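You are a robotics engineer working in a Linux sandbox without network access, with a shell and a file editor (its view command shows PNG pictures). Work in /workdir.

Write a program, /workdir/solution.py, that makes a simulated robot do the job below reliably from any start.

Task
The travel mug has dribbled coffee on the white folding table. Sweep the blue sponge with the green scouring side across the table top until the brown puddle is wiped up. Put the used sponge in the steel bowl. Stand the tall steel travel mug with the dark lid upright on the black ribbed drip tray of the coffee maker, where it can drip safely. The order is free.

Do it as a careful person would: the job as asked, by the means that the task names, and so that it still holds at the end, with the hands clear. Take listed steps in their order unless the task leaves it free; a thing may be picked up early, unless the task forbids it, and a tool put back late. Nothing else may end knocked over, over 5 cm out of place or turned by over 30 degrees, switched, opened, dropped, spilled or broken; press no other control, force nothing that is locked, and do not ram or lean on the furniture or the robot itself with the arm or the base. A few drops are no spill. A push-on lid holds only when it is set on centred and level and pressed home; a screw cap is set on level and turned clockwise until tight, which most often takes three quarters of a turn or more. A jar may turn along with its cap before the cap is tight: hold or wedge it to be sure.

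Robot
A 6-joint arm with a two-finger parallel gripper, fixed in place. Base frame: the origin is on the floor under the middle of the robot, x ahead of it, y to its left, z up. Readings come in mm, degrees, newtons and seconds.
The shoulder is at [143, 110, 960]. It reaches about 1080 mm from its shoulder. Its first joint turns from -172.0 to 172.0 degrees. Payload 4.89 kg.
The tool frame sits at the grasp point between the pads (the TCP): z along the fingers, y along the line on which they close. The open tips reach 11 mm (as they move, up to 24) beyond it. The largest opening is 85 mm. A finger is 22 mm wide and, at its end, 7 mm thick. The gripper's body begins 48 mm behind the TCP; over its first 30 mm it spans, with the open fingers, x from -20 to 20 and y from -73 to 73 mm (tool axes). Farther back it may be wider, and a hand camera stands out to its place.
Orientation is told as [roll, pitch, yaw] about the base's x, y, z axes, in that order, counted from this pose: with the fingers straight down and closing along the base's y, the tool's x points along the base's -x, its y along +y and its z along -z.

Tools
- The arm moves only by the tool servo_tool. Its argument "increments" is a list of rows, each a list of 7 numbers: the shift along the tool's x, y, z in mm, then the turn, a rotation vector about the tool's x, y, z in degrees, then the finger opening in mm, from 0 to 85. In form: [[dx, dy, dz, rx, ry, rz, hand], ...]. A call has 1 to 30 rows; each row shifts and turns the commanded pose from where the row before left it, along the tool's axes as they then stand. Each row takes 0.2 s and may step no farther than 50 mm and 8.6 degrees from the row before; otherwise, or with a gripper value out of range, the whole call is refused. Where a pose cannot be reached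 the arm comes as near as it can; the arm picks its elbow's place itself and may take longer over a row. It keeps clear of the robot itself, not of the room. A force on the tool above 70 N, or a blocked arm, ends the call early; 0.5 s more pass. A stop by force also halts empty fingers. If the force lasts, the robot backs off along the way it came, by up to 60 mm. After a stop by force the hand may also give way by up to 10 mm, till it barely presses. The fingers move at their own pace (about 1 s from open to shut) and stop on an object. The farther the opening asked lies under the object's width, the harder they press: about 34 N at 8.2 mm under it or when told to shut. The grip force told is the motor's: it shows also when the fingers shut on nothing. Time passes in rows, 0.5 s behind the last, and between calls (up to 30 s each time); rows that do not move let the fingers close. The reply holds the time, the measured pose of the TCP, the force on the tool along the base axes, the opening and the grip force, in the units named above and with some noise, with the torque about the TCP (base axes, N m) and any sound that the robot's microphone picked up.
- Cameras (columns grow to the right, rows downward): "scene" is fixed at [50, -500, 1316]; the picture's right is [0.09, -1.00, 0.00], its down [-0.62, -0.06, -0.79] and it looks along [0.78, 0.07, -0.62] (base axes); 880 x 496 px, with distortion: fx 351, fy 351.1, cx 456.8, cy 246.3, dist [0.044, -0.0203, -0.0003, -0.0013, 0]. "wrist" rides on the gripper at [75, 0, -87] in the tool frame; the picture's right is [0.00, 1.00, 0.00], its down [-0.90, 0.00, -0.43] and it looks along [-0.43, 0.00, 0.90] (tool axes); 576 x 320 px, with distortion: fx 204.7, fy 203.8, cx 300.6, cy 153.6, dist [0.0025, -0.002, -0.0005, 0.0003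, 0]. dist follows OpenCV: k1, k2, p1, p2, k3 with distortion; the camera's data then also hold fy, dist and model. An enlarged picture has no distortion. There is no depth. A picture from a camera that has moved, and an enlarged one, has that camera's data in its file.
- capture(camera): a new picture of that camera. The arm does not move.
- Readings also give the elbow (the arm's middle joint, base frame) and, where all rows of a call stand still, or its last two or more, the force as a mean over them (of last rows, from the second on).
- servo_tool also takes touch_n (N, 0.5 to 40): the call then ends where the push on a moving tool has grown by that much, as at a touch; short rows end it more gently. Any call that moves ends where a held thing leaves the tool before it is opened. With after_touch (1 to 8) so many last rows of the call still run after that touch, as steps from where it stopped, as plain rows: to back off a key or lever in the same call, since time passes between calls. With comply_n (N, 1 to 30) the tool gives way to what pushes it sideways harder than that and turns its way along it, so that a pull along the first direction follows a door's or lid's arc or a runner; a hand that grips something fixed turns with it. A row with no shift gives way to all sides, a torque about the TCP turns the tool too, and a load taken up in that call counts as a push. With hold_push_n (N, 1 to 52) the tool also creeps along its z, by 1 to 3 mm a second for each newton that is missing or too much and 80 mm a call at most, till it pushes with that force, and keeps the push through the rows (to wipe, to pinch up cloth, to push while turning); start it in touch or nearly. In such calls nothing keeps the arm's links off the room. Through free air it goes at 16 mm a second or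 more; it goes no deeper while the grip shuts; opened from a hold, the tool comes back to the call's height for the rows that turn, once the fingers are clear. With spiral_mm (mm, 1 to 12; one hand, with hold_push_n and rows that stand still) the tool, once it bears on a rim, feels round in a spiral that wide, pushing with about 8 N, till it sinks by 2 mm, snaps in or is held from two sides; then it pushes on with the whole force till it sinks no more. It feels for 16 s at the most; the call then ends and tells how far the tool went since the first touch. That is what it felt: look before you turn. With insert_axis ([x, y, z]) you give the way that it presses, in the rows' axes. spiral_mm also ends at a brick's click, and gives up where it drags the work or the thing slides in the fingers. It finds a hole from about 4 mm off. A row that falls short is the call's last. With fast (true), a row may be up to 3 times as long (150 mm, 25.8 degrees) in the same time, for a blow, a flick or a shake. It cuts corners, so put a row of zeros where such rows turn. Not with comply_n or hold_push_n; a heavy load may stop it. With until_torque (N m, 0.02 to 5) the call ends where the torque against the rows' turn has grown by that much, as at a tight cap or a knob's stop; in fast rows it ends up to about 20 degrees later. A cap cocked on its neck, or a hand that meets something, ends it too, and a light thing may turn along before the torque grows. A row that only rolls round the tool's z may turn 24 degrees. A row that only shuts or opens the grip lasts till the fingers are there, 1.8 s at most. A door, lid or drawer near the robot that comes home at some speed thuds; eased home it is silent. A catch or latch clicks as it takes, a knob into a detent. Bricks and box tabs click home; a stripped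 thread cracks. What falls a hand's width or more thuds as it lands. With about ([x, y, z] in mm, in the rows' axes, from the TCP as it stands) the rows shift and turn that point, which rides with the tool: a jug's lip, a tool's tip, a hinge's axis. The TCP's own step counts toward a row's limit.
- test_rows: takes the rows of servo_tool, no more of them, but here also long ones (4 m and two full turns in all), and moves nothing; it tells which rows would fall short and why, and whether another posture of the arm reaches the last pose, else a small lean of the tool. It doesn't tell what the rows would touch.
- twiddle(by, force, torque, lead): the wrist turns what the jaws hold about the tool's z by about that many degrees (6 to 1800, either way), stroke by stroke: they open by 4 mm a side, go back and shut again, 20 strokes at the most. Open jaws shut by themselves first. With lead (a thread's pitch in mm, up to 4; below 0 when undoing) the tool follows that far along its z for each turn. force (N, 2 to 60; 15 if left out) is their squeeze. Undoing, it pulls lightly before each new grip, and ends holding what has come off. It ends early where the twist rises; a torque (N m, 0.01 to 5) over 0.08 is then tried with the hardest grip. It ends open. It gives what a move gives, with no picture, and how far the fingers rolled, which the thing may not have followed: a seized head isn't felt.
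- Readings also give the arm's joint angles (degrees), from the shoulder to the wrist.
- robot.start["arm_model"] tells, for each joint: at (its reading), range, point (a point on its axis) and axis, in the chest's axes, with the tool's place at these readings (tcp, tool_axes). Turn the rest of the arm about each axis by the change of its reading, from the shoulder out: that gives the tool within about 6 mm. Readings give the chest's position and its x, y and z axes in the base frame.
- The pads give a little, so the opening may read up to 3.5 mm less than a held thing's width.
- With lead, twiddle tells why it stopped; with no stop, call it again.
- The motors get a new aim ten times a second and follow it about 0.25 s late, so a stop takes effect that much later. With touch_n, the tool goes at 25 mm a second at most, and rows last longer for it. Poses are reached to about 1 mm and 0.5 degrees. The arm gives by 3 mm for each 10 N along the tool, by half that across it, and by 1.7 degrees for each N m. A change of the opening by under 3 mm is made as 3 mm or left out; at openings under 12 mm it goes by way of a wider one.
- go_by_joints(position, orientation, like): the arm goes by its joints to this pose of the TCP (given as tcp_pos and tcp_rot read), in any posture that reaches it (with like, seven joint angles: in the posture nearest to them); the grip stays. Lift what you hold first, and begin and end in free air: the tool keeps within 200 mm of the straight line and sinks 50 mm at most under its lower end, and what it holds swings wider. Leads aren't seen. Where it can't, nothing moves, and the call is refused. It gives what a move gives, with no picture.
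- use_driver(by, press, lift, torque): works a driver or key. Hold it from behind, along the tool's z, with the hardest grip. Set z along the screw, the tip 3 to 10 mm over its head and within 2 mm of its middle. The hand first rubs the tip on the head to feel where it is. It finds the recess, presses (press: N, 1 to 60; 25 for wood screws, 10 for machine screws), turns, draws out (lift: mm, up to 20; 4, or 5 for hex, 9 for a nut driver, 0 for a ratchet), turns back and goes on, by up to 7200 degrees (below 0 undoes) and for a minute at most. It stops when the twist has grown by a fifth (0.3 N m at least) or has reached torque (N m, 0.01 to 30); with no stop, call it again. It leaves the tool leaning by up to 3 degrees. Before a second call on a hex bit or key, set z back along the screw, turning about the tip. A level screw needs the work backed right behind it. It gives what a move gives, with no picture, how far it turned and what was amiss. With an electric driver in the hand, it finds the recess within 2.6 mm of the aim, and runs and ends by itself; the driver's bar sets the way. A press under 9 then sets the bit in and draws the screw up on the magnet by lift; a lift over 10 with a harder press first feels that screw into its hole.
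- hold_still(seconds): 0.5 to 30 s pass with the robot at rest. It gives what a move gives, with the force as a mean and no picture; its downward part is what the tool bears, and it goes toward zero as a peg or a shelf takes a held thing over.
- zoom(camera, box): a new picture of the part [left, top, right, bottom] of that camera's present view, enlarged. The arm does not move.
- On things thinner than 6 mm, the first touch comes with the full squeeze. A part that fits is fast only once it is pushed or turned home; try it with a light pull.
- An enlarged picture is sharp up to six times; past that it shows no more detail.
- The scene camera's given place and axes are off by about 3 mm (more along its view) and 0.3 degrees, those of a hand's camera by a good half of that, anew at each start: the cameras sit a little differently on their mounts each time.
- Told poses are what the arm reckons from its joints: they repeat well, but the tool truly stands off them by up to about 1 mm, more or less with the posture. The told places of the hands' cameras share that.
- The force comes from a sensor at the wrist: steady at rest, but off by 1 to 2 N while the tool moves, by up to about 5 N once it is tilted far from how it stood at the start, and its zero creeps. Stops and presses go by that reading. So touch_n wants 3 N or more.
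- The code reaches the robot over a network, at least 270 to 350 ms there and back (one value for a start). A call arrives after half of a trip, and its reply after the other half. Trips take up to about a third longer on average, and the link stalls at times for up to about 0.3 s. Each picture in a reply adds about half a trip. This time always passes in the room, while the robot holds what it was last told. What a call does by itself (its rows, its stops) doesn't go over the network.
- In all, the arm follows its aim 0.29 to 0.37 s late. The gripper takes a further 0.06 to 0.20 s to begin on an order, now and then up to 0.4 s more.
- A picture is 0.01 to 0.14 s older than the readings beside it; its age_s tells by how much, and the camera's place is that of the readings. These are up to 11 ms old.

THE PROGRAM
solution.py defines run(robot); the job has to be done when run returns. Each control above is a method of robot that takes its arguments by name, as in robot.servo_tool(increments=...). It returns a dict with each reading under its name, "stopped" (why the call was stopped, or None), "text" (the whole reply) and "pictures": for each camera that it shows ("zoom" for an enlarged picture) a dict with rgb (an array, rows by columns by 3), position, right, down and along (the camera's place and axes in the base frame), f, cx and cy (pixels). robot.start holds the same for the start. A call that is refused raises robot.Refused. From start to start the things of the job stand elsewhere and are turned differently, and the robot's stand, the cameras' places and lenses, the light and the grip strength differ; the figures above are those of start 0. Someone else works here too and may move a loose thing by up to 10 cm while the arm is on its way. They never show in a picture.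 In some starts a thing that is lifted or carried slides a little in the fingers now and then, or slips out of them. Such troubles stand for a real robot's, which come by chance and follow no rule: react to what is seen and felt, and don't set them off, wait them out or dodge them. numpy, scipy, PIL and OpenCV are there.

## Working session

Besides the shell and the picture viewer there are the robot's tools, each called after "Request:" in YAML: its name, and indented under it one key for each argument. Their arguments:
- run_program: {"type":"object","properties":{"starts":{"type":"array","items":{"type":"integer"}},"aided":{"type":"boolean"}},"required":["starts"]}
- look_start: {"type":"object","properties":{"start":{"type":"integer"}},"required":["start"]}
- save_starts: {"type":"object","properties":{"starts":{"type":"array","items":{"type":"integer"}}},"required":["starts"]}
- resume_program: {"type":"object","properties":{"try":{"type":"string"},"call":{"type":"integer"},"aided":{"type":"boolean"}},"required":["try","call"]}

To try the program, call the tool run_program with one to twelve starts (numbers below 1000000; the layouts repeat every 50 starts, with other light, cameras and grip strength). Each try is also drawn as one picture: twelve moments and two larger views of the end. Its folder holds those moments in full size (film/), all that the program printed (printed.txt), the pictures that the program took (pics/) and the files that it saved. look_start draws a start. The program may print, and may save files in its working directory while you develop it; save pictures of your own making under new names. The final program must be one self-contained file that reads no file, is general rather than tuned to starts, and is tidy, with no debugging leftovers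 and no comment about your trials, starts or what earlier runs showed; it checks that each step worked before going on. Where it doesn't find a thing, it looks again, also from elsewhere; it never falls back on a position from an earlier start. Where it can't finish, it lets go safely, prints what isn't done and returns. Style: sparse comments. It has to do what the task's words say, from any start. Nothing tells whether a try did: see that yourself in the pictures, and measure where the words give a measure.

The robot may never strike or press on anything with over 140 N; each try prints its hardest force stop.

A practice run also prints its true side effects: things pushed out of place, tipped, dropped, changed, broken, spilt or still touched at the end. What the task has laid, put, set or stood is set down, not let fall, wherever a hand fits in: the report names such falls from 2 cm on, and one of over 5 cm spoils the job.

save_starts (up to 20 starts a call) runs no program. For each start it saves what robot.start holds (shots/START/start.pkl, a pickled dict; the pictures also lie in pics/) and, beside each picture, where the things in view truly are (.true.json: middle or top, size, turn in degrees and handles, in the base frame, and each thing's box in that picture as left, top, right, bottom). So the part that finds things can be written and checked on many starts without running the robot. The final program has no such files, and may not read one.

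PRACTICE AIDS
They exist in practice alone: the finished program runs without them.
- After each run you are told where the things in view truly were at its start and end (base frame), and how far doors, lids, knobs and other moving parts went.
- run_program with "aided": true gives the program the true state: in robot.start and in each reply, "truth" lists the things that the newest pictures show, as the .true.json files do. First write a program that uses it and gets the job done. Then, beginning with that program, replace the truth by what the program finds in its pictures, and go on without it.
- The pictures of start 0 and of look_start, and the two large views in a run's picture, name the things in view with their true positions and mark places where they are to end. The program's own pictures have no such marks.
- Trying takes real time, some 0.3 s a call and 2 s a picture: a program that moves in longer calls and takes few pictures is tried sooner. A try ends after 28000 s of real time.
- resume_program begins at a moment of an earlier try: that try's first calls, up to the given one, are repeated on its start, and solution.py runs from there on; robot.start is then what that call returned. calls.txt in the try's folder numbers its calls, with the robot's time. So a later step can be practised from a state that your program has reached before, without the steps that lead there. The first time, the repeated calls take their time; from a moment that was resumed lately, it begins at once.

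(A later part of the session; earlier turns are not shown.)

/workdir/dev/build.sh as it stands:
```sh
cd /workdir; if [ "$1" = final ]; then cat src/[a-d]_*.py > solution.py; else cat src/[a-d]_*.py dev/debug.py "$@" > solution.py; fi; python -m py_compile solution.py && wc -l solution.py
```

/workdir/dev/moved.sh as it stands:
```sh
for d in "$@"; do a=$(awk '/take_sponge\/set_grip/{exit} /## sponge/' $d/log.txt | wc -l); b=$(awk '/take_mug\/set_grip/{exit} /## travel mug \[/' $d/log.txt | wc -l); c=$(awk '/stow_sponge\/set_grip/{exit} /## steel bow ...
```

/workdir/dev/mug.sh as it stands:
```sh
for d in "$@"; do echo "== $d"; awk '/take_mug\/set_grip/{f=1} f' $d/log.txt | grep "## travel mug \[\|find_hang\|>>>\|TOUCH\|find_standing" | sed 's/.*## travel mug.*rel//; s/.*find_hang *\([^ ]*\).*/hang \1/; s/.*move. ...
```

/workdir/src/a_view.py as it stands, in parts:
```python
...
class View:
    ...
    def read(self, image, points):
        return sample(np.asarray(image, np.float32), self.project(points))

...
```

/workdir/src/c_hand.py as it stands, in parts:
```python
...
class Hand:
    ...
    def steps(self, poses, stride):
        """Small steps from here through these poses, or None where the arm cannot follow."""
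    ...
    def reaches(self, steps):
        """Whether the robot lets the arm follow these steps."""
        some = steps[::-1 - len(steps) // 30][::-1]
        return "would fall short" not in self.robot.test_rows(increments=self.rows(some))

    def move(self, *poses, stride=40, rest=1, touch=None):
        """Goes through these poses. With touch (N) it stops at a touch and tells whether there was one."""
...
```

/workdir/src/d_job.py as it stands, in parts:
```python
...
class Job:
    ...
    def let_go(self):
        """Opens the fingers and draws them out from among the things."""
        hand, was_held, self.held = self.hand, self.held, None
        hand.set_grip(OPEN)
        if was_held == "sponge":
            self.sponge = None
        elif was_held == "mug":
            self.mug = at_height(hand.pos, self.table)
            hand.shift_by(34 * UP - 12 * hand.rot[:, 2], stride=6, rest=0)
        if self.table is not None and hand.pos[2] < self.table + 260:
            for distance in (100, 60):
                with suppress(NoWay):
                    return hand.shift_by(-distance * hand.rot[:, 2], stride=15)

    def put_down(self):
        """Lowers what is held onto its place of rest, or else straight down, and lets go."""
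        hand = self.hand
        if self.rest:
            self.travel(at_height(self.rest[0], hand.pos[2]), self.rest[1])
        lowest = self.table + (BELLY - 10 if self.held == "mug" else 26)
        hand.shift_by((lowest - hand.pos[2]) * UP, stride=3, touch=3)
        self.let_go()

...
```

```bash
cd /workdir; python - <<'E'
p='src/d_job.py'; s=open(p).read()
a=s.index("        if self.table is not None and hand.pos[2] < self.table + 260:"); b=s.index("    def put_down")
s=s[:a]+'''        if self.table is not None and hand.pos[2] < self.table + 220:
            for distance in (100, 60):
                out = hand.pose[0] - distance * hand.rot[:, 2], hand.pose[1]
                if hand.reaches(hand.steps([out], 15)):
                    return hand.move(out, stride=15)

'''+s[b:]
open(p,'w').write(s)
p='src/c_hand.py'; s=open(p).read()
a='''        some = steps[::-1 - len(steps) // 30][::-1]
'''
assert a in s
s=s.replace(a,'''        if not steps:
            return False
'''+a)
open(p,'w').write(s)
E
sed -i '/^from contextlib import suppress/d' src/a_view.py; grep -n suppress src/*.py; sh dev/build.sh
```

```text
1022 solution.py
```

Request:
run_program:
  starts: [57,122,22,52,59,73]
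  aided: true

```text
start 57: the program ran to its end; ended at 229 s after 119 calls; force stops 0; side effects: none; picture: runs/024_start57/film.png
truly, at the start (base frame, mm): sponge middle [301.0, -520.0, 736.0]; steel bowl middle [781.0, -429.0, 760.0], turned -49.0 degrees; travel mug middle [693.0, -594.0, 806.0], turned 135.0 degrees; coffee maker drip tray top [428.0, -795.0, 820.0], turned -135.0 degrees; coffee maker lid middle [426.0, -793.0, 1128.0], turned to -0.0 degrees (shut 0.0, open 80.0)
truly, at the end (base frame, mm): sponge middle [782.0, -430.0, 755.0]; steel bowl middle [781.0, -429.0, 760.0], turned -49.0 degrees; travel mug middle [428.0, -792.0, 900.0], turned 135.0 degrees; coffee maker drip tray top [428.0, -795.0, 820.0], turned -135.0 degrees; travel mug lid middle [428.0, -792.0, 968.0], turned 135.0 degrees; coffee maker lid middle [426.0, -793.0, 1128.0], turned to -0.0 degrees (shut 0.0, open 80.0); coffee pod middle [429.0, -730.0, 750.0], turned 135.0 degrees; small cup key middle [532.0, -832.0, 1146.0], slid to -0.0 (shut 0.0, open 2.0); medium cup key middle [499.0, -866.0, 1146.0], slid to -0.0 (shut 0.0, open 2.0); pod coffee maker middle [433.0, -878.0, 971.0], turned -135.0 degrees; coffee pod middle [379.0, -781.0, 750.0], turned 172.0 degrees; silicone trivet middle [651.0, -594.0, 723.0], turned 135.0 degrees
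truly, parts that move: coffee maker lid turns from 0 (shut) to 80 (open) degrees: -0 at the start, -0 to -0 on the way, -0 at the end; small cup key slides from 0 (shut) to 2 (open) mm: -0 at the start, -0 to -0 on the way, -0 at the end; pod drawer slides from 0 (shut) to 240 (open) mm: 0 at the start, 0 to 0 on the way, 0 at the end; microwave start key slides from 0 (shut) to 2 (open) mm: -0 at the start, -0 to -0 on the way, -0 at the end; microwave time dial turns from 0 (shut) to 270 (open) degrees: 0 at the start, 0 to 0 on the way, 0 at the end; microwave stop key slides from 0 (shut) to 2 (open) mm: -0 at the start, -0 to -0 on the way, -0 at the end; medium cup key slides from 0 (shut) to 2 (open) mm: -0 at the start, -0 to -0 on the way, -0 at the end; large cup key slides from 0 (shut) to 2 (open) mm: -0 at the start, -0 to -0 on the way, -0 at the end
Done.

start 122: the program ran to its end; ended at 220 s after 119 calls; force stops 0; side effects: none; picture: runs/024_start122/film.png
truly, at the start (base frame, mm): sponge middle [330.0, -595.0, 736.0]; steel bowl middle [839.0, -456.0, 760.0], turned 138.0 degrees; travel mug middle [658.0, -559.0, 806.0], turned 135.0 degrees; coffee maker drip tray top [393.0, -760.0, 820.0], turned -135.0 degrees; microwave time dial middle [898.0, -37.0, 892.0], turned to 0.0 degrees (shut 0.0, open 270.0)
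truly, at the end (base frame, mm): sponge middle [842.0, -457.0, 756.0]; steel bowl middle [839.0, -456.0, 760.0], turned 138.0 degrees; travel mug middle [394.0, -759.0, 900.0], turned 135.0 degrees; coffee maker drip tray top [393.0, -760.0, 820.0], turned -135.0 degrees; coffee maker lid middle [391.0, -758.0, 1128.0], turned to -0.0 degrees (shut 0.0, open 80.0); travel mug lid middle [394.0, -759.0, 968.0], turned 135.0 degrees; small cup key middle [497.0, -797.0, 1146.0], slid to -0.0 (shut 0.0, open 2.0); coffee pod middle [394.0, -695.0, 750.0], turned 135.0 degrees; medium cup key middle [464.0, -830.0, 1146.0], slid to -0.0 (shut 0.0, open 2.0); pod coffee maker middle [398.0, -842.0, 971.0], turned -135.0 degrees; silicone trivet middle [615.0, -559.0, 723.0], turned 135.0 degrees; coffee pod middle [344.0, -745.0, 750.0], turned 172.0 degrees; coffee maker power key middle [542.0, -830.0, 1146.0], slid to -0.0 (shut 0.0, open 2.0)
truly, parts that move: microwave time dial turns from 0 (shut) to 270 (open) degrees: 0 at the start, 0 to 0 on the way, 0 at the end; coffee maker lid turns from 0 (shut) to 80 (open) degrees: -0 at the start, -0 to -0 on the way, -0 at the end; small cup key slides from 0 (shut) to 2 (open) mm: -0 at the start, -0 to -0 on the way, -0 at the end; pod drawer slides from 0 (shut) to 240 (open) mm: 0 at the start, 0 to 0 on the way, 0 at the end; microwave start key slides from 0 (shut) to 2 (open) mm: -0 at the start, -0 to -0 on the way, -0 at the end; microwave stop key slides from 0 (shut) to 2 (open) mm: -0 at the start, -0 to -0 on the way, -0 at the end; coffee maker power key slides from 0 (shut) to 2 (open) mm: -0 at the start, -0 to -0 on the way, -0 at the end; medium cup key slides from 0 (shut) to 2 (open) mm: -0 at the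 start, -0 to -0 on the way, -0 at the end
Done.

start 22: the program ran to its end; ended at 280 s after 154 calls; force stops 0; side effects: none; picture: runs/024_start22/film.png
truly, at the start (base frame, mm): sponge middle [330.0, -595.0, 736.0]; steel bowl middle [839.0, -456.0, 760.0], turned 138.0 degrees; travel mug middle [658.0, -559.0, 806.0], turned 135.0 degrees; coffee maker drip tray top [393.0, -760.0, 820.0], turned -135.0 degrees
truly, at the end (base frame, mm): sponge middle [843.0, -459.0, 756.0]; steel bowl middle [839.0, -456.0, 760.0], turned 138.0 degrees; travel mug middle [393.0, -761.0, 900.0], turned 134.0 degrees; coffee maker drip tray top [393.0, -760.0, 820.0], turned -135.0 degrees; coffee maker lid middle [391.0, -758.0, 1128.0], turned to -0.0 degrees (shut 0.0, open 80.0); travel mug lid middle [393.0, -761.0, 968.0], turned 134.0 degrees; small cup key middle [497.0, -797.0, 1146.0], slid to -0.0 (shut 0.0, open 2.0); coffee pod middle [394.0, -695.0, 750.0], turned 135.0 degrees; pod coffee maker middle [398.0, -842.0, 971.0], turned -135.0 degrees; silicone trivet middle [615.0, -559.0, 723.0], turned 135.0 degrees; coffee pod middle [344.0, -745.0, 750.0], turned 172.0 degrees
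truly, parts that move: microwave time dial turns from 0 (shut) to 270 (open) degrees: 0 at the start, 0 to 0 on the way, 0 at the end; coffee maker lid turns from 0 (shut) to 80 (open) degrees: -0 at the start, -0 to -0 on the way, -0 at the end; pod drawer slides from 0 (shut) to 240 (open) mm: 0 at the start, 0 to 0 on the way, 0 at the end; microwave start key slides from 0 (shut) to 2 (open) mm: -0 at the start, -0 to -0 on the way, -0 at the end; microwave stop key slides from 0 (shut) to 2 (open) mm: -0 at the start, -0 to -0 on the way, -0 at the end; small cup key slides from 0 (shut) to 2 (open) mm: -0 at the start, -0 to -0 on the way, -0 at the end
Trouble: the mug has slid in the fingers
Done.

start 52: the program ran to its end; ended at 229 s after 118 calls; force stops 0; side effects: none; picture: runs/024_start52/film.png
truly, at the start (base frame, mm): sponge middle [207.0, -473.0, 736.0]; steel bowl middle [679.0, -133.0, 760.0], turned -93.0 degrees; travel mug middle [622.0, -523.0, 806.0], turned 135.0 degrees; coffee maker drip tray top [357.0, -724.0, 820.0], turned -135.0 degrees; microwave time dial middle [863.0, -1.0, 892.0], turned to 0.0 degrees (shut 0.0, open 270.0); microwave start key middle [848.0, -23.0, 812.0], slid to -0.0 (shut 0.0, open 2.0)
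truly, at the end (base frame, mm): sponge middle [680.0, -134.0, 756.0]; steel bowl middle [679.0, -133.0, 760.0], turned -93.0 degrees; travel mug middle [362.0, -725.0, 900.0], turned 135.0 degrees; coffee maker drip tray top [357.0, -724.0, 820.0], turned -135.0 degrees; coffee maker lid middle [356.0, -723.0, 1128.0], turned to -0.0 degrees (shut 0.0, open 80.0); travel mug lid middle [362.0, -725.0, 968.0], turned 135.0 degrees; small cup key middle [462.0, -762.0, 1146.0], slid to -0.0 (shut 0.0, open 2.0); coffee pod middle [358.0, -660.0, 750.0], turned 135.0 degrees; pod coffee maker middle [363.0, -807.0, 971.0], turned -135.0 degrees; medium cup key middle [428.0, -795.0, 1146.0], slid to -0.0 (shut 0.0, open 2.0); coffee maker power key middle [506.0, -795.0, 1146.0], slid to -0.0 (shut 0.0, open 2.0); silicone trivet middle [580.0, -523.0, 723.0], turned 135.0 degrees; large cup key middle [395.0, -828.0, 1146.0], slid to -0.0 (shut 0.0, open 2.0); coffee pod middle [308.0, -710.0, 750.0], turned 172.0 degrees
truly, parts that move: microwave time dial turns from 0 (shut) to 270 (open) degrees: 0 at the start, 0 to 0 on the way, 0 at the end; microwave start key slides from 0 (shut) to 2 (open) mm: -0 at the start, -0 to -0 on the way, -0 at the end; coffee maker lid turns from 0 (shut) to 80 (open) degrees: -0 at the start, -0 to -0 on the way, -0 at the end; small cup key slides from 0 (shut) to 2 (open) mm: -0 at the start, -0 to -0 on the way, -0 at the end; medium cup key slides from 0 (shut) to 2 (open) mm: -0 at the start, -0 to -0 on the way, -0 at the end; coffee maker power key slides from 0 (shut) to 2 (open) mm: -0 at the start, -0 to -0 on the way, -0 at the end; pod drawer slides from 0 (shut) to 240 (open) mm: 0 at the start, 0 to 0 on the way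, 0 at the end; microwave stop key slides from 0 (shut) to 2 (open) mm: -0 at the start, -0 to -0 on the way, -0 at the end
Done.

start 59: the program ran to its end; ended at 220 s after 118 calls; force stops 0; side effects: none; picture: runs/024_start59/film.png
truly, at the start (base frame, mm): sponge middle [343.0, -339.0, 736.0]; steel bowl middle [728.0, -217.0, 760.0], turned 56.0 degrees; travel mug middle [587.0, -559.0, 806.0], turned 135.0 degrees; coffee maker drip tray top [322.0, -760.0, 820.0], turned -135.0 degrees; travel mug lid middle [587.0, -559.0, 874.0], turned 135.0 degrees; coffee maker lid middle [320.0, -758.0, 1128.0], turned to -0.0 degrees (shut 0.0, open 80.0); small cup key middle [426.0, -797.0, 1146.0], slid to -0.0 (shut 0.0, open 2.0); silicone trivet middle [544.0, -559.0, 723.0], turned 135.0 degrees; medium cup key middle [393.0, -830.0, 1146.0], slid to -0.0 (shut 0.0, open 2.0); pod coffee maker middle [327.0, -842.0, 971.0], turned -135.0 degrees; large cup key middle [360.0, -863.0, 1146.0], slid to -0.0 (shut 0.0, open 2.0)
truly, at the end (base frame, mm): sponge middle [731.0, -220.0, 754.0]; steel bowl middle [728.0, -217.0, 760.0], turned 56.0 degrees; travel mug middle [322.0, -760.0, 900.0], turned 135.0 degrees; coffee maker drip tray top [322.0, -760.0, 820.0], turned -135.0 degrees; coffee maker lid middle [320.0, -758.0, 1128.0], turned to -0.0 degrees (shut 0.0, open 80.0); travel mug lid middle [322.0, -760.0, 968.0], turned 135.0 degrees; small cup key middle [426.0, -797.0, 1146.0], slid to -0.0 (shut 0.0, open 2.0); coffee pod middle [323.0, -695.0, 750.0], turned 135.0 degrees; silicone trivet middle [544.0, -559.0, 723.0], turned 135.0 degrees; pod coffee maker middle [327.0, -842.0, 971.0], turned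 -135.0 degrees; medium cup key middle [393.0, -830.0, 1146.0], slid to -0.0 (shut 0.0, open 2.0); coffee maker power key middle [471.0, -830.0, 1146.0], slid to -0.0 (shut 0.0, open 2.0); large cup key middle [360.0, -863.0, 1146.0], slid to -0.0 (shut 0.0, open 2.0); coffee pod middle [273.0, -745.0, 750.0], turned 172.0 degrees
truly, parts that move: coffee maker lid turns from 0 (shut) to 80 (open) degrees: -0 at the start, -0 to -0 on the way, -0 at the end; small cup key slides from 0 (shut) to 2 (open) mm: -0 at the start, -0 to -0 on the way, -0 at the end; medium cup key slides from 0 (shut) to 2 (open) mm: -0 at the start, -0 to -0 on the way, -0 at the end; large cup key slides from 0 (shut) to 2 (open) mm: -0 at the start, -0 to -0 on the way, -0 at the end; microwave time dial turns from 0 (shut) to 270 (open) degrees: 0 at the start, 0 to 0 on the way, 0 at the end; microwave start key slides from 0 (shut) to 2 (open) mm: -0 at the start, -0 to -0 on the way, -0 at the end; microwave stop key slides from 0 (shut) to 2 (open) mm: -0 at the start, -0 to -0 on the way, -0 at the end; pod drawer slides from 0 (shut) to 240 (open) mm: 0 at the start, 0 to 0 on the way, 0 at the end
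Done.

start 73: the program ran to its end; ended at 220 s after 118 calls; force stops 0; side effects: none; picture: runs/024_start73/film.png
truly, at the start (base frame, mm): sponge middle [400.0, -300.0, 736.0]; steel bowl middle [740.0, -113.0, 760.0], turned 128.0 degrees; travel mug middle [622.0, -523.0, 806.0], turned 135.0 degrees; coffee maker drip tray top [357.0, -724.0, 820.0], turned -135.0 degrees; microwave time dial middle [863.0, -1.0, 892.0], turned to 0.0 degrees (shut 0.0, open 270.0); microwave start key middle [848.0, -23.0, 812.0], slid to -0.0 (shut 0.0, open 2.0); microwave stop key middle [884.0, 14.0, 812.0], slid to -0.0 (shut 0.0, open 2.0)
truly, at the end (base frame, mm): sponge middle [743.0, -116.0, 756.0]; steel bowl middle [740.0, -113.0, 760.0], turned 128.0 degrees; travel mug middle [358.0, -722.0, 900.0], turned 135.0 degrees; coffee maker drip tray top [357.0, -724.0, 820.0], turned -135.0 degrees; travel mug lid middle [358.0, -722.0, 968.0], turned 135.0 degrees; coffee maker lid middle [356.0, -723.0, 1128.0], turned to -0.0 degrees (shut 0.0, open 80.0); small cup key middle [462.0, -762.0, 1146.0], slid to -0.0 (shut 0.0, open 2.0); coffee pod middle [359.0, -660.0, 750.0], turned 135.0 degrees; pod coffee maker middle [363.0, -807.0, 971.0], turned -135.0 degrees; medium cup key middle [429.0, -795.0, 1146.0], slid to -0.0 (shut 0.0, open 2.0); silicone trivet middle [580.0, -523.0, 723.0], turned 135.0 degrees; coffee pod middle [308.0, -710.0, 750.0], turned 172.0 degrees
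truly, parts that move: microwave time dial turns from 0 (shut) to 270 (open) degrees: 0 at the start, 0 to 0 on the way, 0 at the end; microwave start key slides from 0 (shut) to 2 (open) mm: -0 at the start, -0 to -0 on the way, -0 at the end; microwave stop key slides from 0 (shut) to 2 (open) mm: -0 at the start, -0 to -0 on the way, -0 at the end; coffee maker lid turns from 0 (shut) to 80 (open) degrees: -0 at the start, -0 to -0 on the way, -0 at the end; microwave door turns from 0 (shut) to 95 (open) degrees: 0 at the start, 0 to 0 on the way, 0 at the end; pod drawer slides from 0 (shut) to 240 (open) mm: 0 at the start, 0 to 0 on the way, 0 at the end; small cup key slides from 0 (shut) to 2 (open) mm: -0 at the start, -0 to -0 on the way, -0 at the end; medium cup key slides from 0 (shut) to 2 (open) mm: -0 at the start, -0 to -0 on the way, -0 at the end
Done.
```

```bash
cd /workdir; for s in 57 122 22 52 59 73; do echo "== $s"; awk '/take_mug\/set_grip/{f=1} f' runs/024_start$s/log.txt | grep "## travel mug \[\|take_mug/set\|find_mug_level\|>>>" | sed 's/.*## travel mug.*rel//; s/.*take_mug\/set_grip.*gap \(\S* \S*\).*/GRIP \1/; s/.*find_mug_level *\(\S*\).*/L\1/; s/  */ /g' | tr '\n' ';' | cut -c1-520; echo; grep -h "find_stains" runs/024_start$s/log.txt | sed "s/.*'pts', \([0-9]*\).*/\1/" | tr '\n' ' '; grep -h "roomiest mug_approach" runs/024_start$s/log.txt | awk '{print $3,$NF}' | sort -u | head -3 | tr '\n' ';'; echo; done
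```

```text
== 57
GRIP 81.9 18.1; [27.4 0.3 -1. ] 0;L748.9; [25.6 -0.1 -1. ] 2;L746.9; [25.9 -0.1 -1.2] 2;L835.2; [25.1 -0.5 -1.6] 2; [26. -0.4 -1.6] 2; [26.3 -0. -0.8] 0;L818.4;>>> Done.;

7691     find_stains  [] [] 0.0 s     find_stains  [] [] 0.0 s 13.0 -47;13.5 -47;14.1 -47;
== 122
GRIP 81.6 17.7; [27. -0.5 -1.7] 0;L749.9; [27. -0.4 -0.5] 0;L750.1; [26.5 -0.6 -0.6] 1;L833.9; [26.7 -0.6 -1.4] 0; [27.6 -0.2 -0.7] 0; [27. -0.3 -0.8] 0;L819.24;>>> Done.;

7745     find_stains  [] [] 0.0 s     find_stains  [] [] 0.0 s 59.5 -57;60.3 -57;60.4 -57;
== 22
GRIP 81.5 6.2; [25. 0.5 -4.9] 11;L733.2;>>> Trouble: the mug has slid in the fingers; [25. -0.2 -5. ] 11; [20.5 -0.2 11. ] 0;GRIP 81.5 20.0; [27.4 0.1 -2.1] 0;L749.4; [27.6 -0. -1.7] 0;L749.5; [27.8 0.3 -1.9] 0;L833.1; [27.8 0.3 -1.3] 1; [27.8 -0.3 -1.3] 1; [27.6 -0.3 -2. ] 0;L818.03;>>> Done.;

7460     find_stains  [] [] 0.0 s     find_stains  [] [] 0.0 s 50.4 -57;51.6 -57;58.9 -57;
== 52
GRIP 81.9 19.6; [26.5 0.1 0. ] 0;L750.5; [23.7 -0. -2.1] 4;L743.6; [23.7 -0. -1.1] 4;L833.6; [24.2 -0.1 -0.9] 4; [24.3 0.5 -1.2] 4; [24. 0.5 -1.7] 4; [24.2 0.2 -1. ] 3; [22.2 0.2 2. ] 0;L820.69;>>> Done.;

7721     find_stains  [] [] 0.0 s     find_stains  [] [] 0.0 s 123.0 -57;123.5 -57;125.5 -57;
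== 59
GRIP 81.6 15.9; [26.1 -0.1 -1.1] 0;L750.7; [26.9 0.1 -1. ] 0;L750.1; [26.3 0.2 -1.6] 0;L834.6; [26.1 0.5 -1.5] 0; [25.8 0.1 -0.8] 0; [26.2 -0.3 -1.2] 0;L818.79;>>> Done.;

7457     find_stains  [] [] 0.0 s     find_stains  [] [] 0.0 s 129.3 -57;130.8 -57;130.9 -57;
== 73
GRIP 81.6 17.4; [26.9 -0.5 -1.7] 0;L749.5; [26.5 -0.2 -2. ] 0;L749.9; [26.5 0.1 -1.6] 0;L834.9; [26.4 -0.7 -1.9] 1; [26.9 -0.4 -1.9] 1; [26.3 -0.3 -1.4] 0;L818.54;>>> Done.;

7550     find_stains  [] [] 0.0 s     find_stains  [] [] 0.0 s 126.8 -57;128.5 -57;128.8 -57;
```

View /workdir/runs/024_start22/film.png

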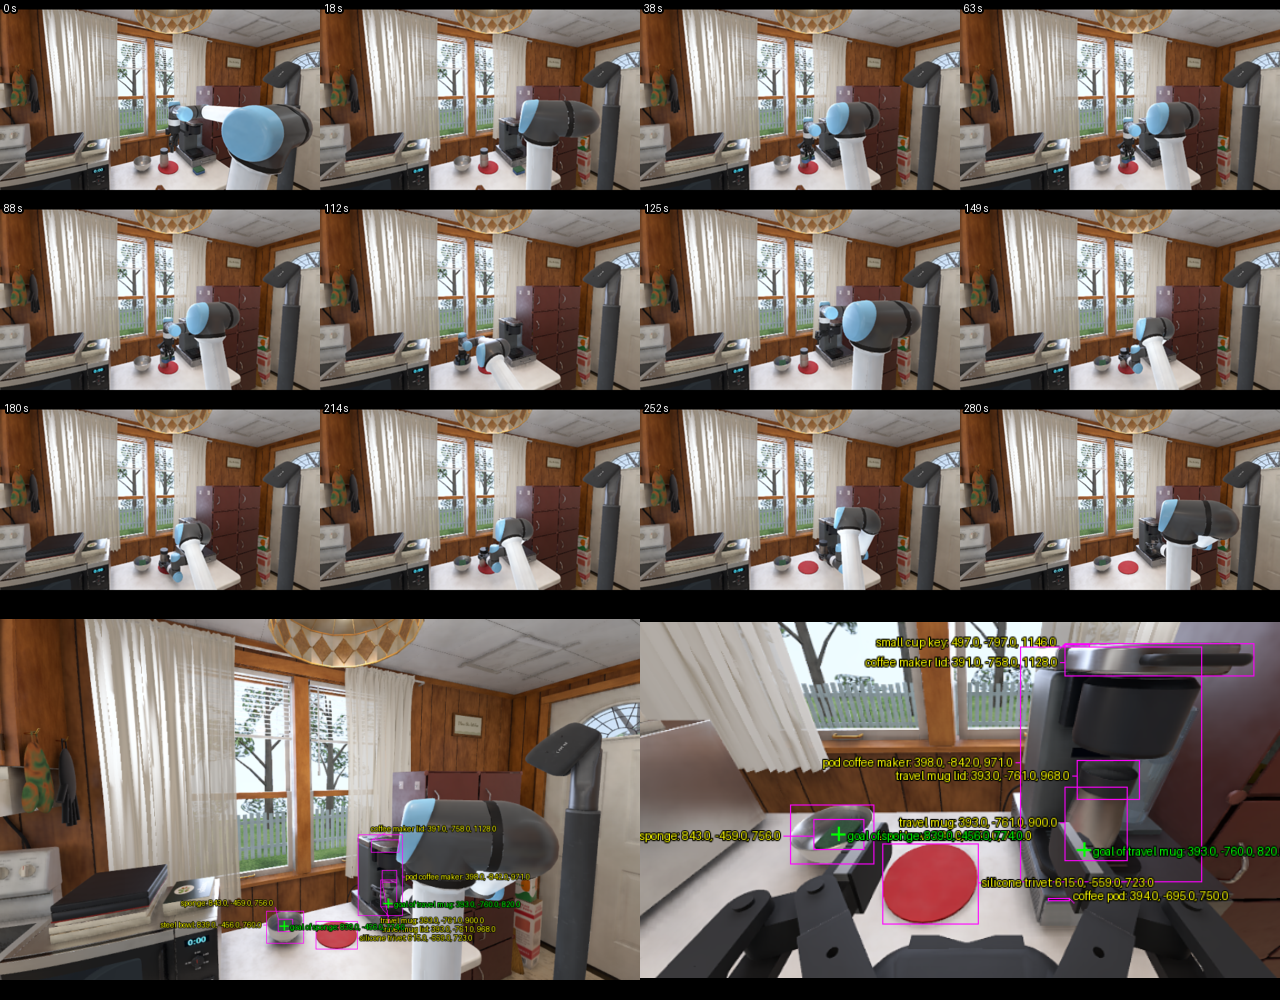

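```bash
cd /workdir; wc -l src/*.py; cat src/a_view.py src/b_find.py
```

```text
  173 src/a_view.py
  207 src/b_find.py
  145 src/c_hand.py
  436 src/d_job.py
  961 total
"""Wipes up the coffee, puts the sponge in the bowl and stands the mug on the drip tray."""
from collections import namedtuple
from itertools import combinations, product

import cv2
import numpy as np
from scipy.optimize import minimize
from scipy.spatial.transform import Rotation

UP = np.array([0.0, 0.0, 1.0])
OPEN = 85.0
REACH = 1100
DOWN = np.diag([-1.0, 1.0, -1.0])

# Shapes of the things, in mm.
SPONGE_POSES = ((90, 60, 32), (90, 32, 60), (60, 32, 90))
BOWL_RADIUS, BOWL_HEIGHT = 83, 81
MUG_HEIGHT, MUG_RADIUS, LID_BASE, LID_RADIUS = 163, 42, 133, 38
MUG_FLANK = ((41.5, 50), (41.5, 70), (39, 88), (37, 103), (35, 118), (38, 137), (38, 146), (38, 155))
TRAY_HEIGHT, RIB_PITCH, RIB_LENGTH, RIBS = 100, 10.1, 116, 10
# The coffee maker on its drawer stand: boxes from the tray's middle (ahead, left) and the table (up).
MACHINE = np.array([[(-100, -232, 0), (240, 112, 80)], [(-125, -115, 0), (-100, 5, 62)],
                    [(-60, -86, 0), (60, 86, 100)], [(58, -200, 0), (240, 90, 430)],
                    [(-62, -75, 295), (58, 75, 430)], [(-95, -75, 390), (58, 75, 430)]])

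Sponge = namedtuple("Sponge", "foot heading size")
Tray = namedtuple("Tray", "centre heading")


# ---------------------------------------------------------------- geometry

def unit(v):
    return v / np.linalg.norm(v, axis=-1, keepdims=True)


def wrap(angle):
    return (angle + 180) % 360 - 180


def toward(heading):
    h = np.radians(heading)
    return np.stack([np.cos(h), np.sin(h), 0 * h], -1)


def bearing(v):
    return np.degrees(np.arctan2(v[..., 1], v[..., 0]))


def at_height(point, z):
    return np.array([point[0], point[1], z], float)


def apart(a, b):
    return float(np.linalg.norm((a - b)[:2]))


def square(middle, span, step):
    """A level grid of points around middle."""
    steps = np.arange(-span, span + step / 2, step)
    return middle + np.dstack([*np.meshgrid(steps, steps), np.zeros((len(steps), len(steps)))])


def box_distance(beyond):
    """Distance to a box, from how far each point lies beyond its faces."""
    return np.linalg.norm(beyond.clip(0), axis=1) + beyond.max(1).clip(None, 0)


def aim(heading, dip, camera_ahead=False):
    """Tool axes for fingers that point along heading, dip degrees below the level."""
    c, s = np.cos(np.radians(dip)), np.sin(np.radians(dip))
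    z = c * toward(heading) - s * UP
    x = (s * toward(heading) + c * UP) * (1 if camera_ahead else -1)
    return np.column_stack([x, np.cross(z, x), z])


def climb(score, start, step):
    """The nearby maximum of score and its value."""
    start = np.asarray(start, float)
    for scale in (1, -0.4):
        simplex = np.vstack([start, start + scale * np.diag(step)])
        best = minimize(lambda x: -score(x), start, method="Nelder-Mead",
                        options={"initial_simplex": simplex, "xatol": 0.05, "fatol": 1e-4})
        start = best.x
    return start, -best.fun


def hand_spheres(gap):
    """Spheres (x, y, z, radius in the tool frame) that cover the hand and its camera."""
    half, tip = gap / 2, np.interp(gap, (0, 50, 85), (24, 21, 11))
    finger = [(0, half + 4, tip - 7, 12), (0, half + 5, tip - 21, 13), (0, half + 7, tip - 35, 15),
              (0, half + 2, tip - 52, 18), (0, half + 17, tip - 62, 19), (0, 0.5 * half + 30, -75, 22)]
    body = [(0, 0, -92, 40), (0, 0, -130, 42), (0, 0, -170, 44), (0, 0, -205, 46), (0, 0, -242, 55),
            (0, 0, -285, 50), (78, 0, -102, 30)]
    return np.array(finger + [(x, -y, z, r) for x, y, z, r in finger] + body)


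# ---------------------------------------------------------------- pictures

def sample(image, uv):
    uv = np.clip(uv, -99, 9999).astype(np.float32)
    grid = uv.reshape(-1, uv.shape[-2], 2)
    values = cv2.remap(image, grid, None, cv2.INTER_CUBIC)
    return values.reshape(uv.shape[:-1] + image.shape[2:])


class View:
    """A picture of the wrist camera, without distortion and with the hand masked out."""

    def __init__(self, picture, tcp, tool, gap, mount, balance):
        self.tcp, self.tool, self.mount = tcp, tool, mount
        self.axes = np.array([picture[k] for k in ("right", "down", "along")], float)
        self.focal = np.array([picture["f"], picture.get("fy", picture["f"])])
        self.middle = np.array([picture["cx"], picture["cy"]])
        rgb = np.asarray(picture["rgb"], np.float32)
        if picture.get("dist") is not None:
            lens = np.diag([*self.focal, 1.0])
            lens[:2, 2] = self.middle
            maps = cv2.initUndistortRectifyMap(lens, np.array(picture["dist"], float), None, lens,
                                               rgb.shape[1::-1], cv2.CV_32FC1)
            rgb = cv2.remap(rgb, *maps, cv2.INTER_CUBIC, borderMode=cv2.BORDER_REPLICATE)
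        if balance is None:
            low = rgb.min(2)
            white = np.median(rgb[low >= np.percentile(low, 70)], 0)
            balance = white.mean() / white
        self.balance = balance
        self.rgb = cv2.GaussianBlur(rgb * balance, (0, 0), 0.7)
        dx, dy = (cv2.Sobel(self.rgb, -1, *d, scale=1 / 8) for d in ((1, 0), (0, 1)))
        tensor = np.dstack([(dx * dx).mean(2), (dx * dy).mean(2), (dy * dy).mean(2)])
        ridge = cv2.blur(cv2.dilate(np.sqrt(tensor[..., 0] + tensor[..., 2]), np.ones((7, 7))), (3, 3))
        self.sharp = tensor / (ridge[..., None] + 2) ** 2
        self.wide = cv2.GaussianBlur(self.sharp, (0, 0), 2)
        red, green, blue = np.moveaxis(self.rgb + 2, 2, 0)
        self.grey = self.rgb.mean(2)
        self.chroma = np.ptp(self.rgb, axis=2) / (self.rgb.max(2) + 15)
        self.spongy = np.clip((np.maximum(green, blue) - red) / (0.75 * red.clip(30, 50)), 0, 1)
        self.brown = (red > 1.12 * green) & (green > 1.2 * blue)
        self.white = (self.chroma < 0.16) & (self.grey > 0.5 * np.percentile(self.grey, 85))
        self.free = np.zeros(self.grey.shape, np.float32)
        self.free[2:-2, 2:-2] = 1
        for *centre, radius in hand_spheres(gap)[:13]:
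            ball = centre + 1.2 * radius * unit(np.mgrid[-2:3, -2:3, -2:3].reshape(3, -1).T + 0.01)
            outline = cv2.convexHull(self.project(tcp + ball @ tool.T).clip(-4000, 4000).astype(np.int32))
            cv2.fillConvexPoly(self.free, outline, 0)
        sponge = (green > 1.4 * red) & (green > 1.2 * blue) | (blue > 1.7 * red) & (blue > 1.25 * green)
        self.clear = self.free * (1 - cv2.dilate(np.uint8(sponge), np.ones((9, 9))))

    @property
    def eye(self):
        return self.tcp + self.tool @ self.mount

    def project(self, points):
        q = (points - self.eye) @ self.axes.T
        return q[..., :2] / np.maximum(q[..., 2:], 1e-3) * self.focal + self.middle

    def rays(self, uv):
        xy = (np.asarray(uv, float) - self.middle) / self.focal
        return unit(xy @ self.axes[:2] + self.axes[2])

    def cast(self, uv, z):
        rays = self.rays(uv)
        return self.eye + rays * (z - self.eye[2]) / np.minimum(rays[..., 2:], -1e-3)

    def read(self, image, points):
        return sample(np.asarray(image, np.float32), self.project(points))

    def edges(self, points, along, wide=False):
        """From -1 to 1: how well the picture shows edges at these points that run this way."""
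        uv = self.project(points)
        tx, ty = np.moveaxis(unit(self.project(points + along) - uv + 1e-9), -1, 0)
        xx, xy, yy = np.moveaxis(sample(self.wide if wide else self.sharp, uv), -1, 0)
        across = np.sqrt(np.maximum(xx * ty * ty - 2 * xy * tx * ty + yy * tx * tx, 0))
        with_it = np.sqrt(np.maximum(xx * tx * tx + 2 * xy * tx * ty + yy * ty * ty, 0))
        return across - with_it


# ---------------------------------------------------------------- finding things

def camera_shift(views):
    """How far the camera sits off its mount in these views, judged by the open fingertips."""
    lines = [((11, 44, 11), (11, 48, 11)), ((8, 42.6, 11), (-4, 42.6, 11)), ((11, 49.4, 9), (11, 49.4, 1)),
             ((-10.2, 42.6, 2), (-10.2, 42.6, -22)), ((11, 46.5, -25.8), (11, 48.5, -25.8))]
    ends = np.array(lines + [[(x, -y, z) for x, y, z in line] for line in lines])
    points = np.linspace(ends[:, 0], ends[:, 1], 6)
    along = unit(ends[:, 1] - ends[:, 0])

    def score(shift):
        fits = [v.edges(v.tcp + (points - shift) @ v.tool.T, along @ v.tool.T).mean() for v in views]
        return np.mean(fits) - 0.001 * shift @ shift

    grid = 1.3 * np.mgrid[-3:4, -3:4, -3:4].reshape(3, -1).T
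    shift, fit = climb(score, max(grid, key=score), [0.5] * 3)
    return shift if fit > 0.25 else np.zeros(3)


def patches(view, mask, least):
    """Each patch of the mask: its pixels, the share of white around it, and whether all of it shows."""
    count, labels, stats, _ = cv2.connectedComponentsWithStats(np.uint8(mask * view.free > 0))
    for i in 1 + np.flatnonzero(stats[1:, cv2.CC_STAT_AREA] >= least):
        patch = np.uint8(labels == i)
        close, inner, outer = (cv2.dilate(patch, np.ones((k, k))) > 0 for k in (3, 9, 15))
        ring = outer & ~inner & (view.free > 0)
        if ring.any():
            yield np.argwhere(patch)[:, ::-1], view.white[ring].mean(), view.free[close].all()


def footprint(view, pixels, z):
    """Middle and area of what these pixels cover at height z."""
    points = view.cast(pixels, z)
    areas = ((points - view.eye) @ view.axes[2]) ** 3 / (view.eye[2] - z) / view.focal.prod()
    return areas @ points / areas.sum(), areas.sum()


def find_puddle(views):
    """Points of the puddle. Two views of it give their height, which is the table's."""
    seen = [(view, pixels) for view in views for pixels, white, whole in patches(view, view.brown, 40)
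            if white > 0.6 and whole]
    best, best_score = None, 0
    for (a, in_a), (b, in_b) in combinations(seen, 2):
        baseline = np.linalg.norm(a.eye - b.eye)
        if baseline < 100:
            continue
        low, high = ((footprint(a, in_a, z)[0] - footprint(b, in_b, z)[0])[:2] for z in (0, 500))
        z = 500 * low @ (low - high) / np.sum((low - high) ** 2)
        (at_a, area_a), (at_b, area_b) = footprint(a, in_a, z), footprint(b, in_b, z)
        agree = 450 < z < 950 and apart(at_a, at_b) < 8 and 0.7 < area_a / area_b < 1.4
        if agree and np.hypot(*at_a[:2]) < REACH and area_a * baseline > best_score:
            best, best_score = np.vstack([a.cast(in_a, z), b.cast(in_b, z)]), area_a * baseline
    return best


def find_stains(view, puddle):
    """Points of brown on the table where the puddle was."""
    stains = [np.zeros((0, 3))]
    for pixels, white, _ in patches(view, view.brown, 3):
        points = view.cast(pixels, puddle[0, 2])
        if white > 0.4 and np.linalg.norm(puddle - points.mean(0), axis=1).min() < 45:
            stains.append(points)
    return np.vstack(stains)


def sponge_corners(foot, heading, size):
    signs = np.mgrid[-1:2:2, -1:2:2, -1:2:2].reshape(3, -1).T
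    size = np.array(size)
    rounded = np.vstack([signs * (size / 2 - 5 * (size == side)) for side in SPONGE_POSES[0][:2]])
    return foot + size[2] / 2 * UP + rounded @ np.array([toward(heading), toward(heading + 90), UP])


def find_sponge(view, table):
    """The sponge, if all of it shows on the table."""
    best, best_fit = None, 0.72
    for pixels, white, whole in patches(view, view.spongy > 0.8, 80):
        middle, sides, turn = cv2.minAreaRect(view.cast(pixels, table + 25)[:, :2].astype(np.float32))
        if not whole or white < 0.15 or min(sides) < 25 or max(sides) > 200 or np.hypot(*middle) > REACH:
            continue
        patch = np.zeros(view.grey.shape, np.uint8)
        patch[pixels[:, 1], pixels[:, 0]] = 1
        share = view.spongy * cv2.dilate(patch, np.ones((7, 7)))
        running = np.cumsum(2 * share - 1, 1, dtype=np.float32) / share.sum()

        def overlap(pose, size):
            corners = view.project(sponge_corners(at_height(pose, table), pose[2], size))
            hull = cv2.convexHull(corners.astype(np.float32))[:, 0].clip(2, np.array(patch.shape[::-1]) - 3)
            edge = np.linspace(hull, np.roll(hull, -1, 0), 17)
            return np.sum(sample(running, (edge[1:] + edge[:-1]) / 2 - (0.5, 0)) * np.diff(edge[..., 1], axis=0))

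        for size, doubt in zip(SPONGE_POSES, (0, 0.04, 0.04)):
            for heading in (turn, turn + 90):
                pose, fit = climb(lambda p: overlap(p, size), (*middle, heading), (8, 8, 15))
                if fit - doubt > best_fit:
                    best, best_fit = Sponge(at_height(pose, table), pose[2], size), fit - doubt
    return best


def bowl_outline(view, feet):
    """Points of the rim, its way there, and how much colour speaks against bare steel."""
    angles = np.arange(0, 360, 9.0)
    rim = feet + BOWL_RADIUS * toward(angles) + BOWL_HEIGHT * UP
    inside = feet + 0.85 * BOWL_RADIUS * toward(angles[::4]) + BOWL_HEIGHT * UP
    coloured = np.clip(4 * view.read(view.chroma, inside) - 1, 0, 1) * view.read(view.clear, inside)
    return rim, toward(angles + 90), coloured.mean(-1)


def mug_outline(view, feet):
    """Points of the lid's edges and the flanks, their way, and how light the lid would be."""
    to_eye = view.eye - feet
    front = bearing(to_eye)
    flank = np.degrees(np.arccos(np.clip(LID_RADIUS / np.linalg.norm(to_eye[..., :2], axis=-1), 0, 1)))
    points, along = [], []
    for z, angles in ((MUG_HEIGHT, np.arange(0, 360, 18.0)), (LID_BASE, np.arange(-60, 61, 15.0))):
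        points.append(feet + LID_RADIUS * toward(front + angles) + z * UP)
        along.append(toward(front + angles + 90))
    radius, z = np.array(MUG_FLANK).T[..., None]
    for side in (front - flank, front + flank):
        points.append(feet + radius * toward(side) + z * UP)
        along.append(np.broadcast_to(UP, points[-1].shape))
    band = feet + LID_RADIUS * toward(front + np.array([-35, 0, 35])) + (LID_BASE + 14) * UP
    light = np.clip(view.read(view.grey, band) / 50 - 1.7, 0, 1).mean(-1)
    return np.concatenate(points, -2), np.concatenate(along, -2), light


def outline_fit(views, outline, feet, wide=False):
    """How well the views show the outline of a thing that stands at each of these feet."""
    total, seen = 0, 0.3
    for view in views:
        points, along, misfit = outline(view, np.reshape(feet, (-1, 1, 3)))
        clear = view.read(view.clear, points).clip(0, 1)
        total += ((view.edges(points, along, wide) - 0.5 * misfit[:, None]) * clear).mean(-1)
        seen += clear.mean(-1)
    return total / seen


def find_standing(views, outline, around, span, least):
    """The foot of the thing with this outline within span of around, if it fits at least so well."""
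    distance = min(np.linalg.norm(view.eye - around - 100 * UP) for view in views)
    grid = square(around, span, np.clip(distance / 50, 2, 7))
    fits = np.array([outline_fit(views, outline, row, True) for row in grid], np.float32)
    peaks = np.argwhere(fits == cv2.dilate(fits, np.ones((5, 5))))
    best = None
    for peak in sorted(map(tuple, peaks), key=lambda p: -fits[p])[:4]:
        foot = grid[peak]
        for wide in (True, False):
            foot, fit = climb(lambda f: outline_fit(views, outline, f, wide)[0] - 4e-4 * (f[2] - around[2]) ** 2,
                              foot, (3, 3, 3))
        if fit > least and np.abs(foot - around).max() < span + 10:
            best, least = foot, fit
    return best


def find_mug_level(view, foot, leeway):
    """The height of the mug's foot, within leeway of this one, by the dark lid's lower edge."""
    shifts = np.arange(-leeway, leeway, 0.5)
    arc = LID_RADIUS * toward(bearing(view.eye - foot) + np.arange(-40, 41, 4))
    edge = foot + arc + (LID_BASE + shifts)[:, None, None] * UP
    reach = np.linalg.norm(view.eye - edge.mean((0, 1))) / 50 * UP
    steel, lid = (np.log(view.read(view.grey, edge + d).clip(0) + 10) for d in (-reach, reach))
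    contrast = np.median((steel - lid) * (view.read(view.free, edge + reach) > 0.99), 1)
    return foot[2] + shifts[contrast.argmax()] if contrast.max() > 0.15 else None


def rib_fit(view, centre, heading):
    """How well the view shows the tray's ribs, and no more ribs beyond them."""
    rows = (np.arange(-1, RIBS + 1) - (RIBS - 1) / 2) * RIB_PITCH
    columns = np.array([-1.2, -1.06, *np.linspace(-0.94, 0.94, 9), 1.06, 1.2]) * RIB_LENGTH / 2
    ahead = toward(heading)
    points = centre + rows[:, None, None] * ahead + columns[:, None] * toward(heading + 90)
    on_ribs = np.zeros(points.shape[:2], bool)
    on_ribs[1:-1, 2:-2] = True
    rib, before, behind = (np.log(view.read(view.grey, points + k * RIB_PITCH * ahead).clip(0) + 10)
                           for k in (0, -0.5, 0.5))
    contrast = np.minimum(rib - before, rib - behind)
    contrast = np.tanh(contrast / (np.abs(contrast[on_ribs]).mean() + 0.02)) * view.read(view.clear, points)
    return (contrast[on_ribs].sum() - 0.5 * contrast[~on_ribs].clip(0).sum()) / on_ribs.sum()


def find_tray(view, table):
    """The drip tray, by its ribs."""
    z = table + TRAY_HEIGHT
    grid = square(view.cast(np.array(view.grey.shape[::-1]) / 2, z), 400, 2)
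    grey = view.read(view.grey, grid).clip(0)
    level = np.log(grey + 10)
    usable = cv2.erode(view.read(view.clear, grid), np.ones((7, 7))) * (cv2.blur(grey, (9, 9)) < 130)
    ripple = np.tanh(8 * (level - cv2.GaussianBlur(level, (0, 0), 2))) * usable
    peaks = []
    for heading in range(0, 180, 10):
        phase = 2 * np.pi / RIB_PITCH * grid @ toward(heading)
        power = np.hypot(*(cv2.blur(ripple * wave(phase), (15, 15)) for wave in (np.cos, np.sin)))
        power = cv2.GaussianBlur(power, (0, 0), 14)
        peaks.append((power.max(), heading, grid.reshape(-1, 3)[power.argmax()]))
    _, heading, centre = max(peaks)
    heading += 180 * (toward(heading) @ centre < 0)

    def score(x):
        return rib_fit(view, np.array(x[:3]), x[3]) - 2e-4 * (x[2] - z) ** 2

    trials = [(*centre + a * toward(heading) + b * toward(heading + 90), heading + turn)
              for a in range(-22, 23, 2) for b in range(-21, 22, 7) for turn in range(-6, 7, 3)]
    first, _ = climb(score, max(trials, key=score), (2, 2, 2, 1))
    one_rib = np.r_[RIB_PITCH * toward(first[3]), 0]
    best, fit = max((climb(score, first + k * one_rib, (1, 1, 1, 1)) for k in (-1, 0, 1)), key=lambda c: c[1])
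    return Tray(best[:3], wrap(best[3])) if fit > 0.45 else None
```

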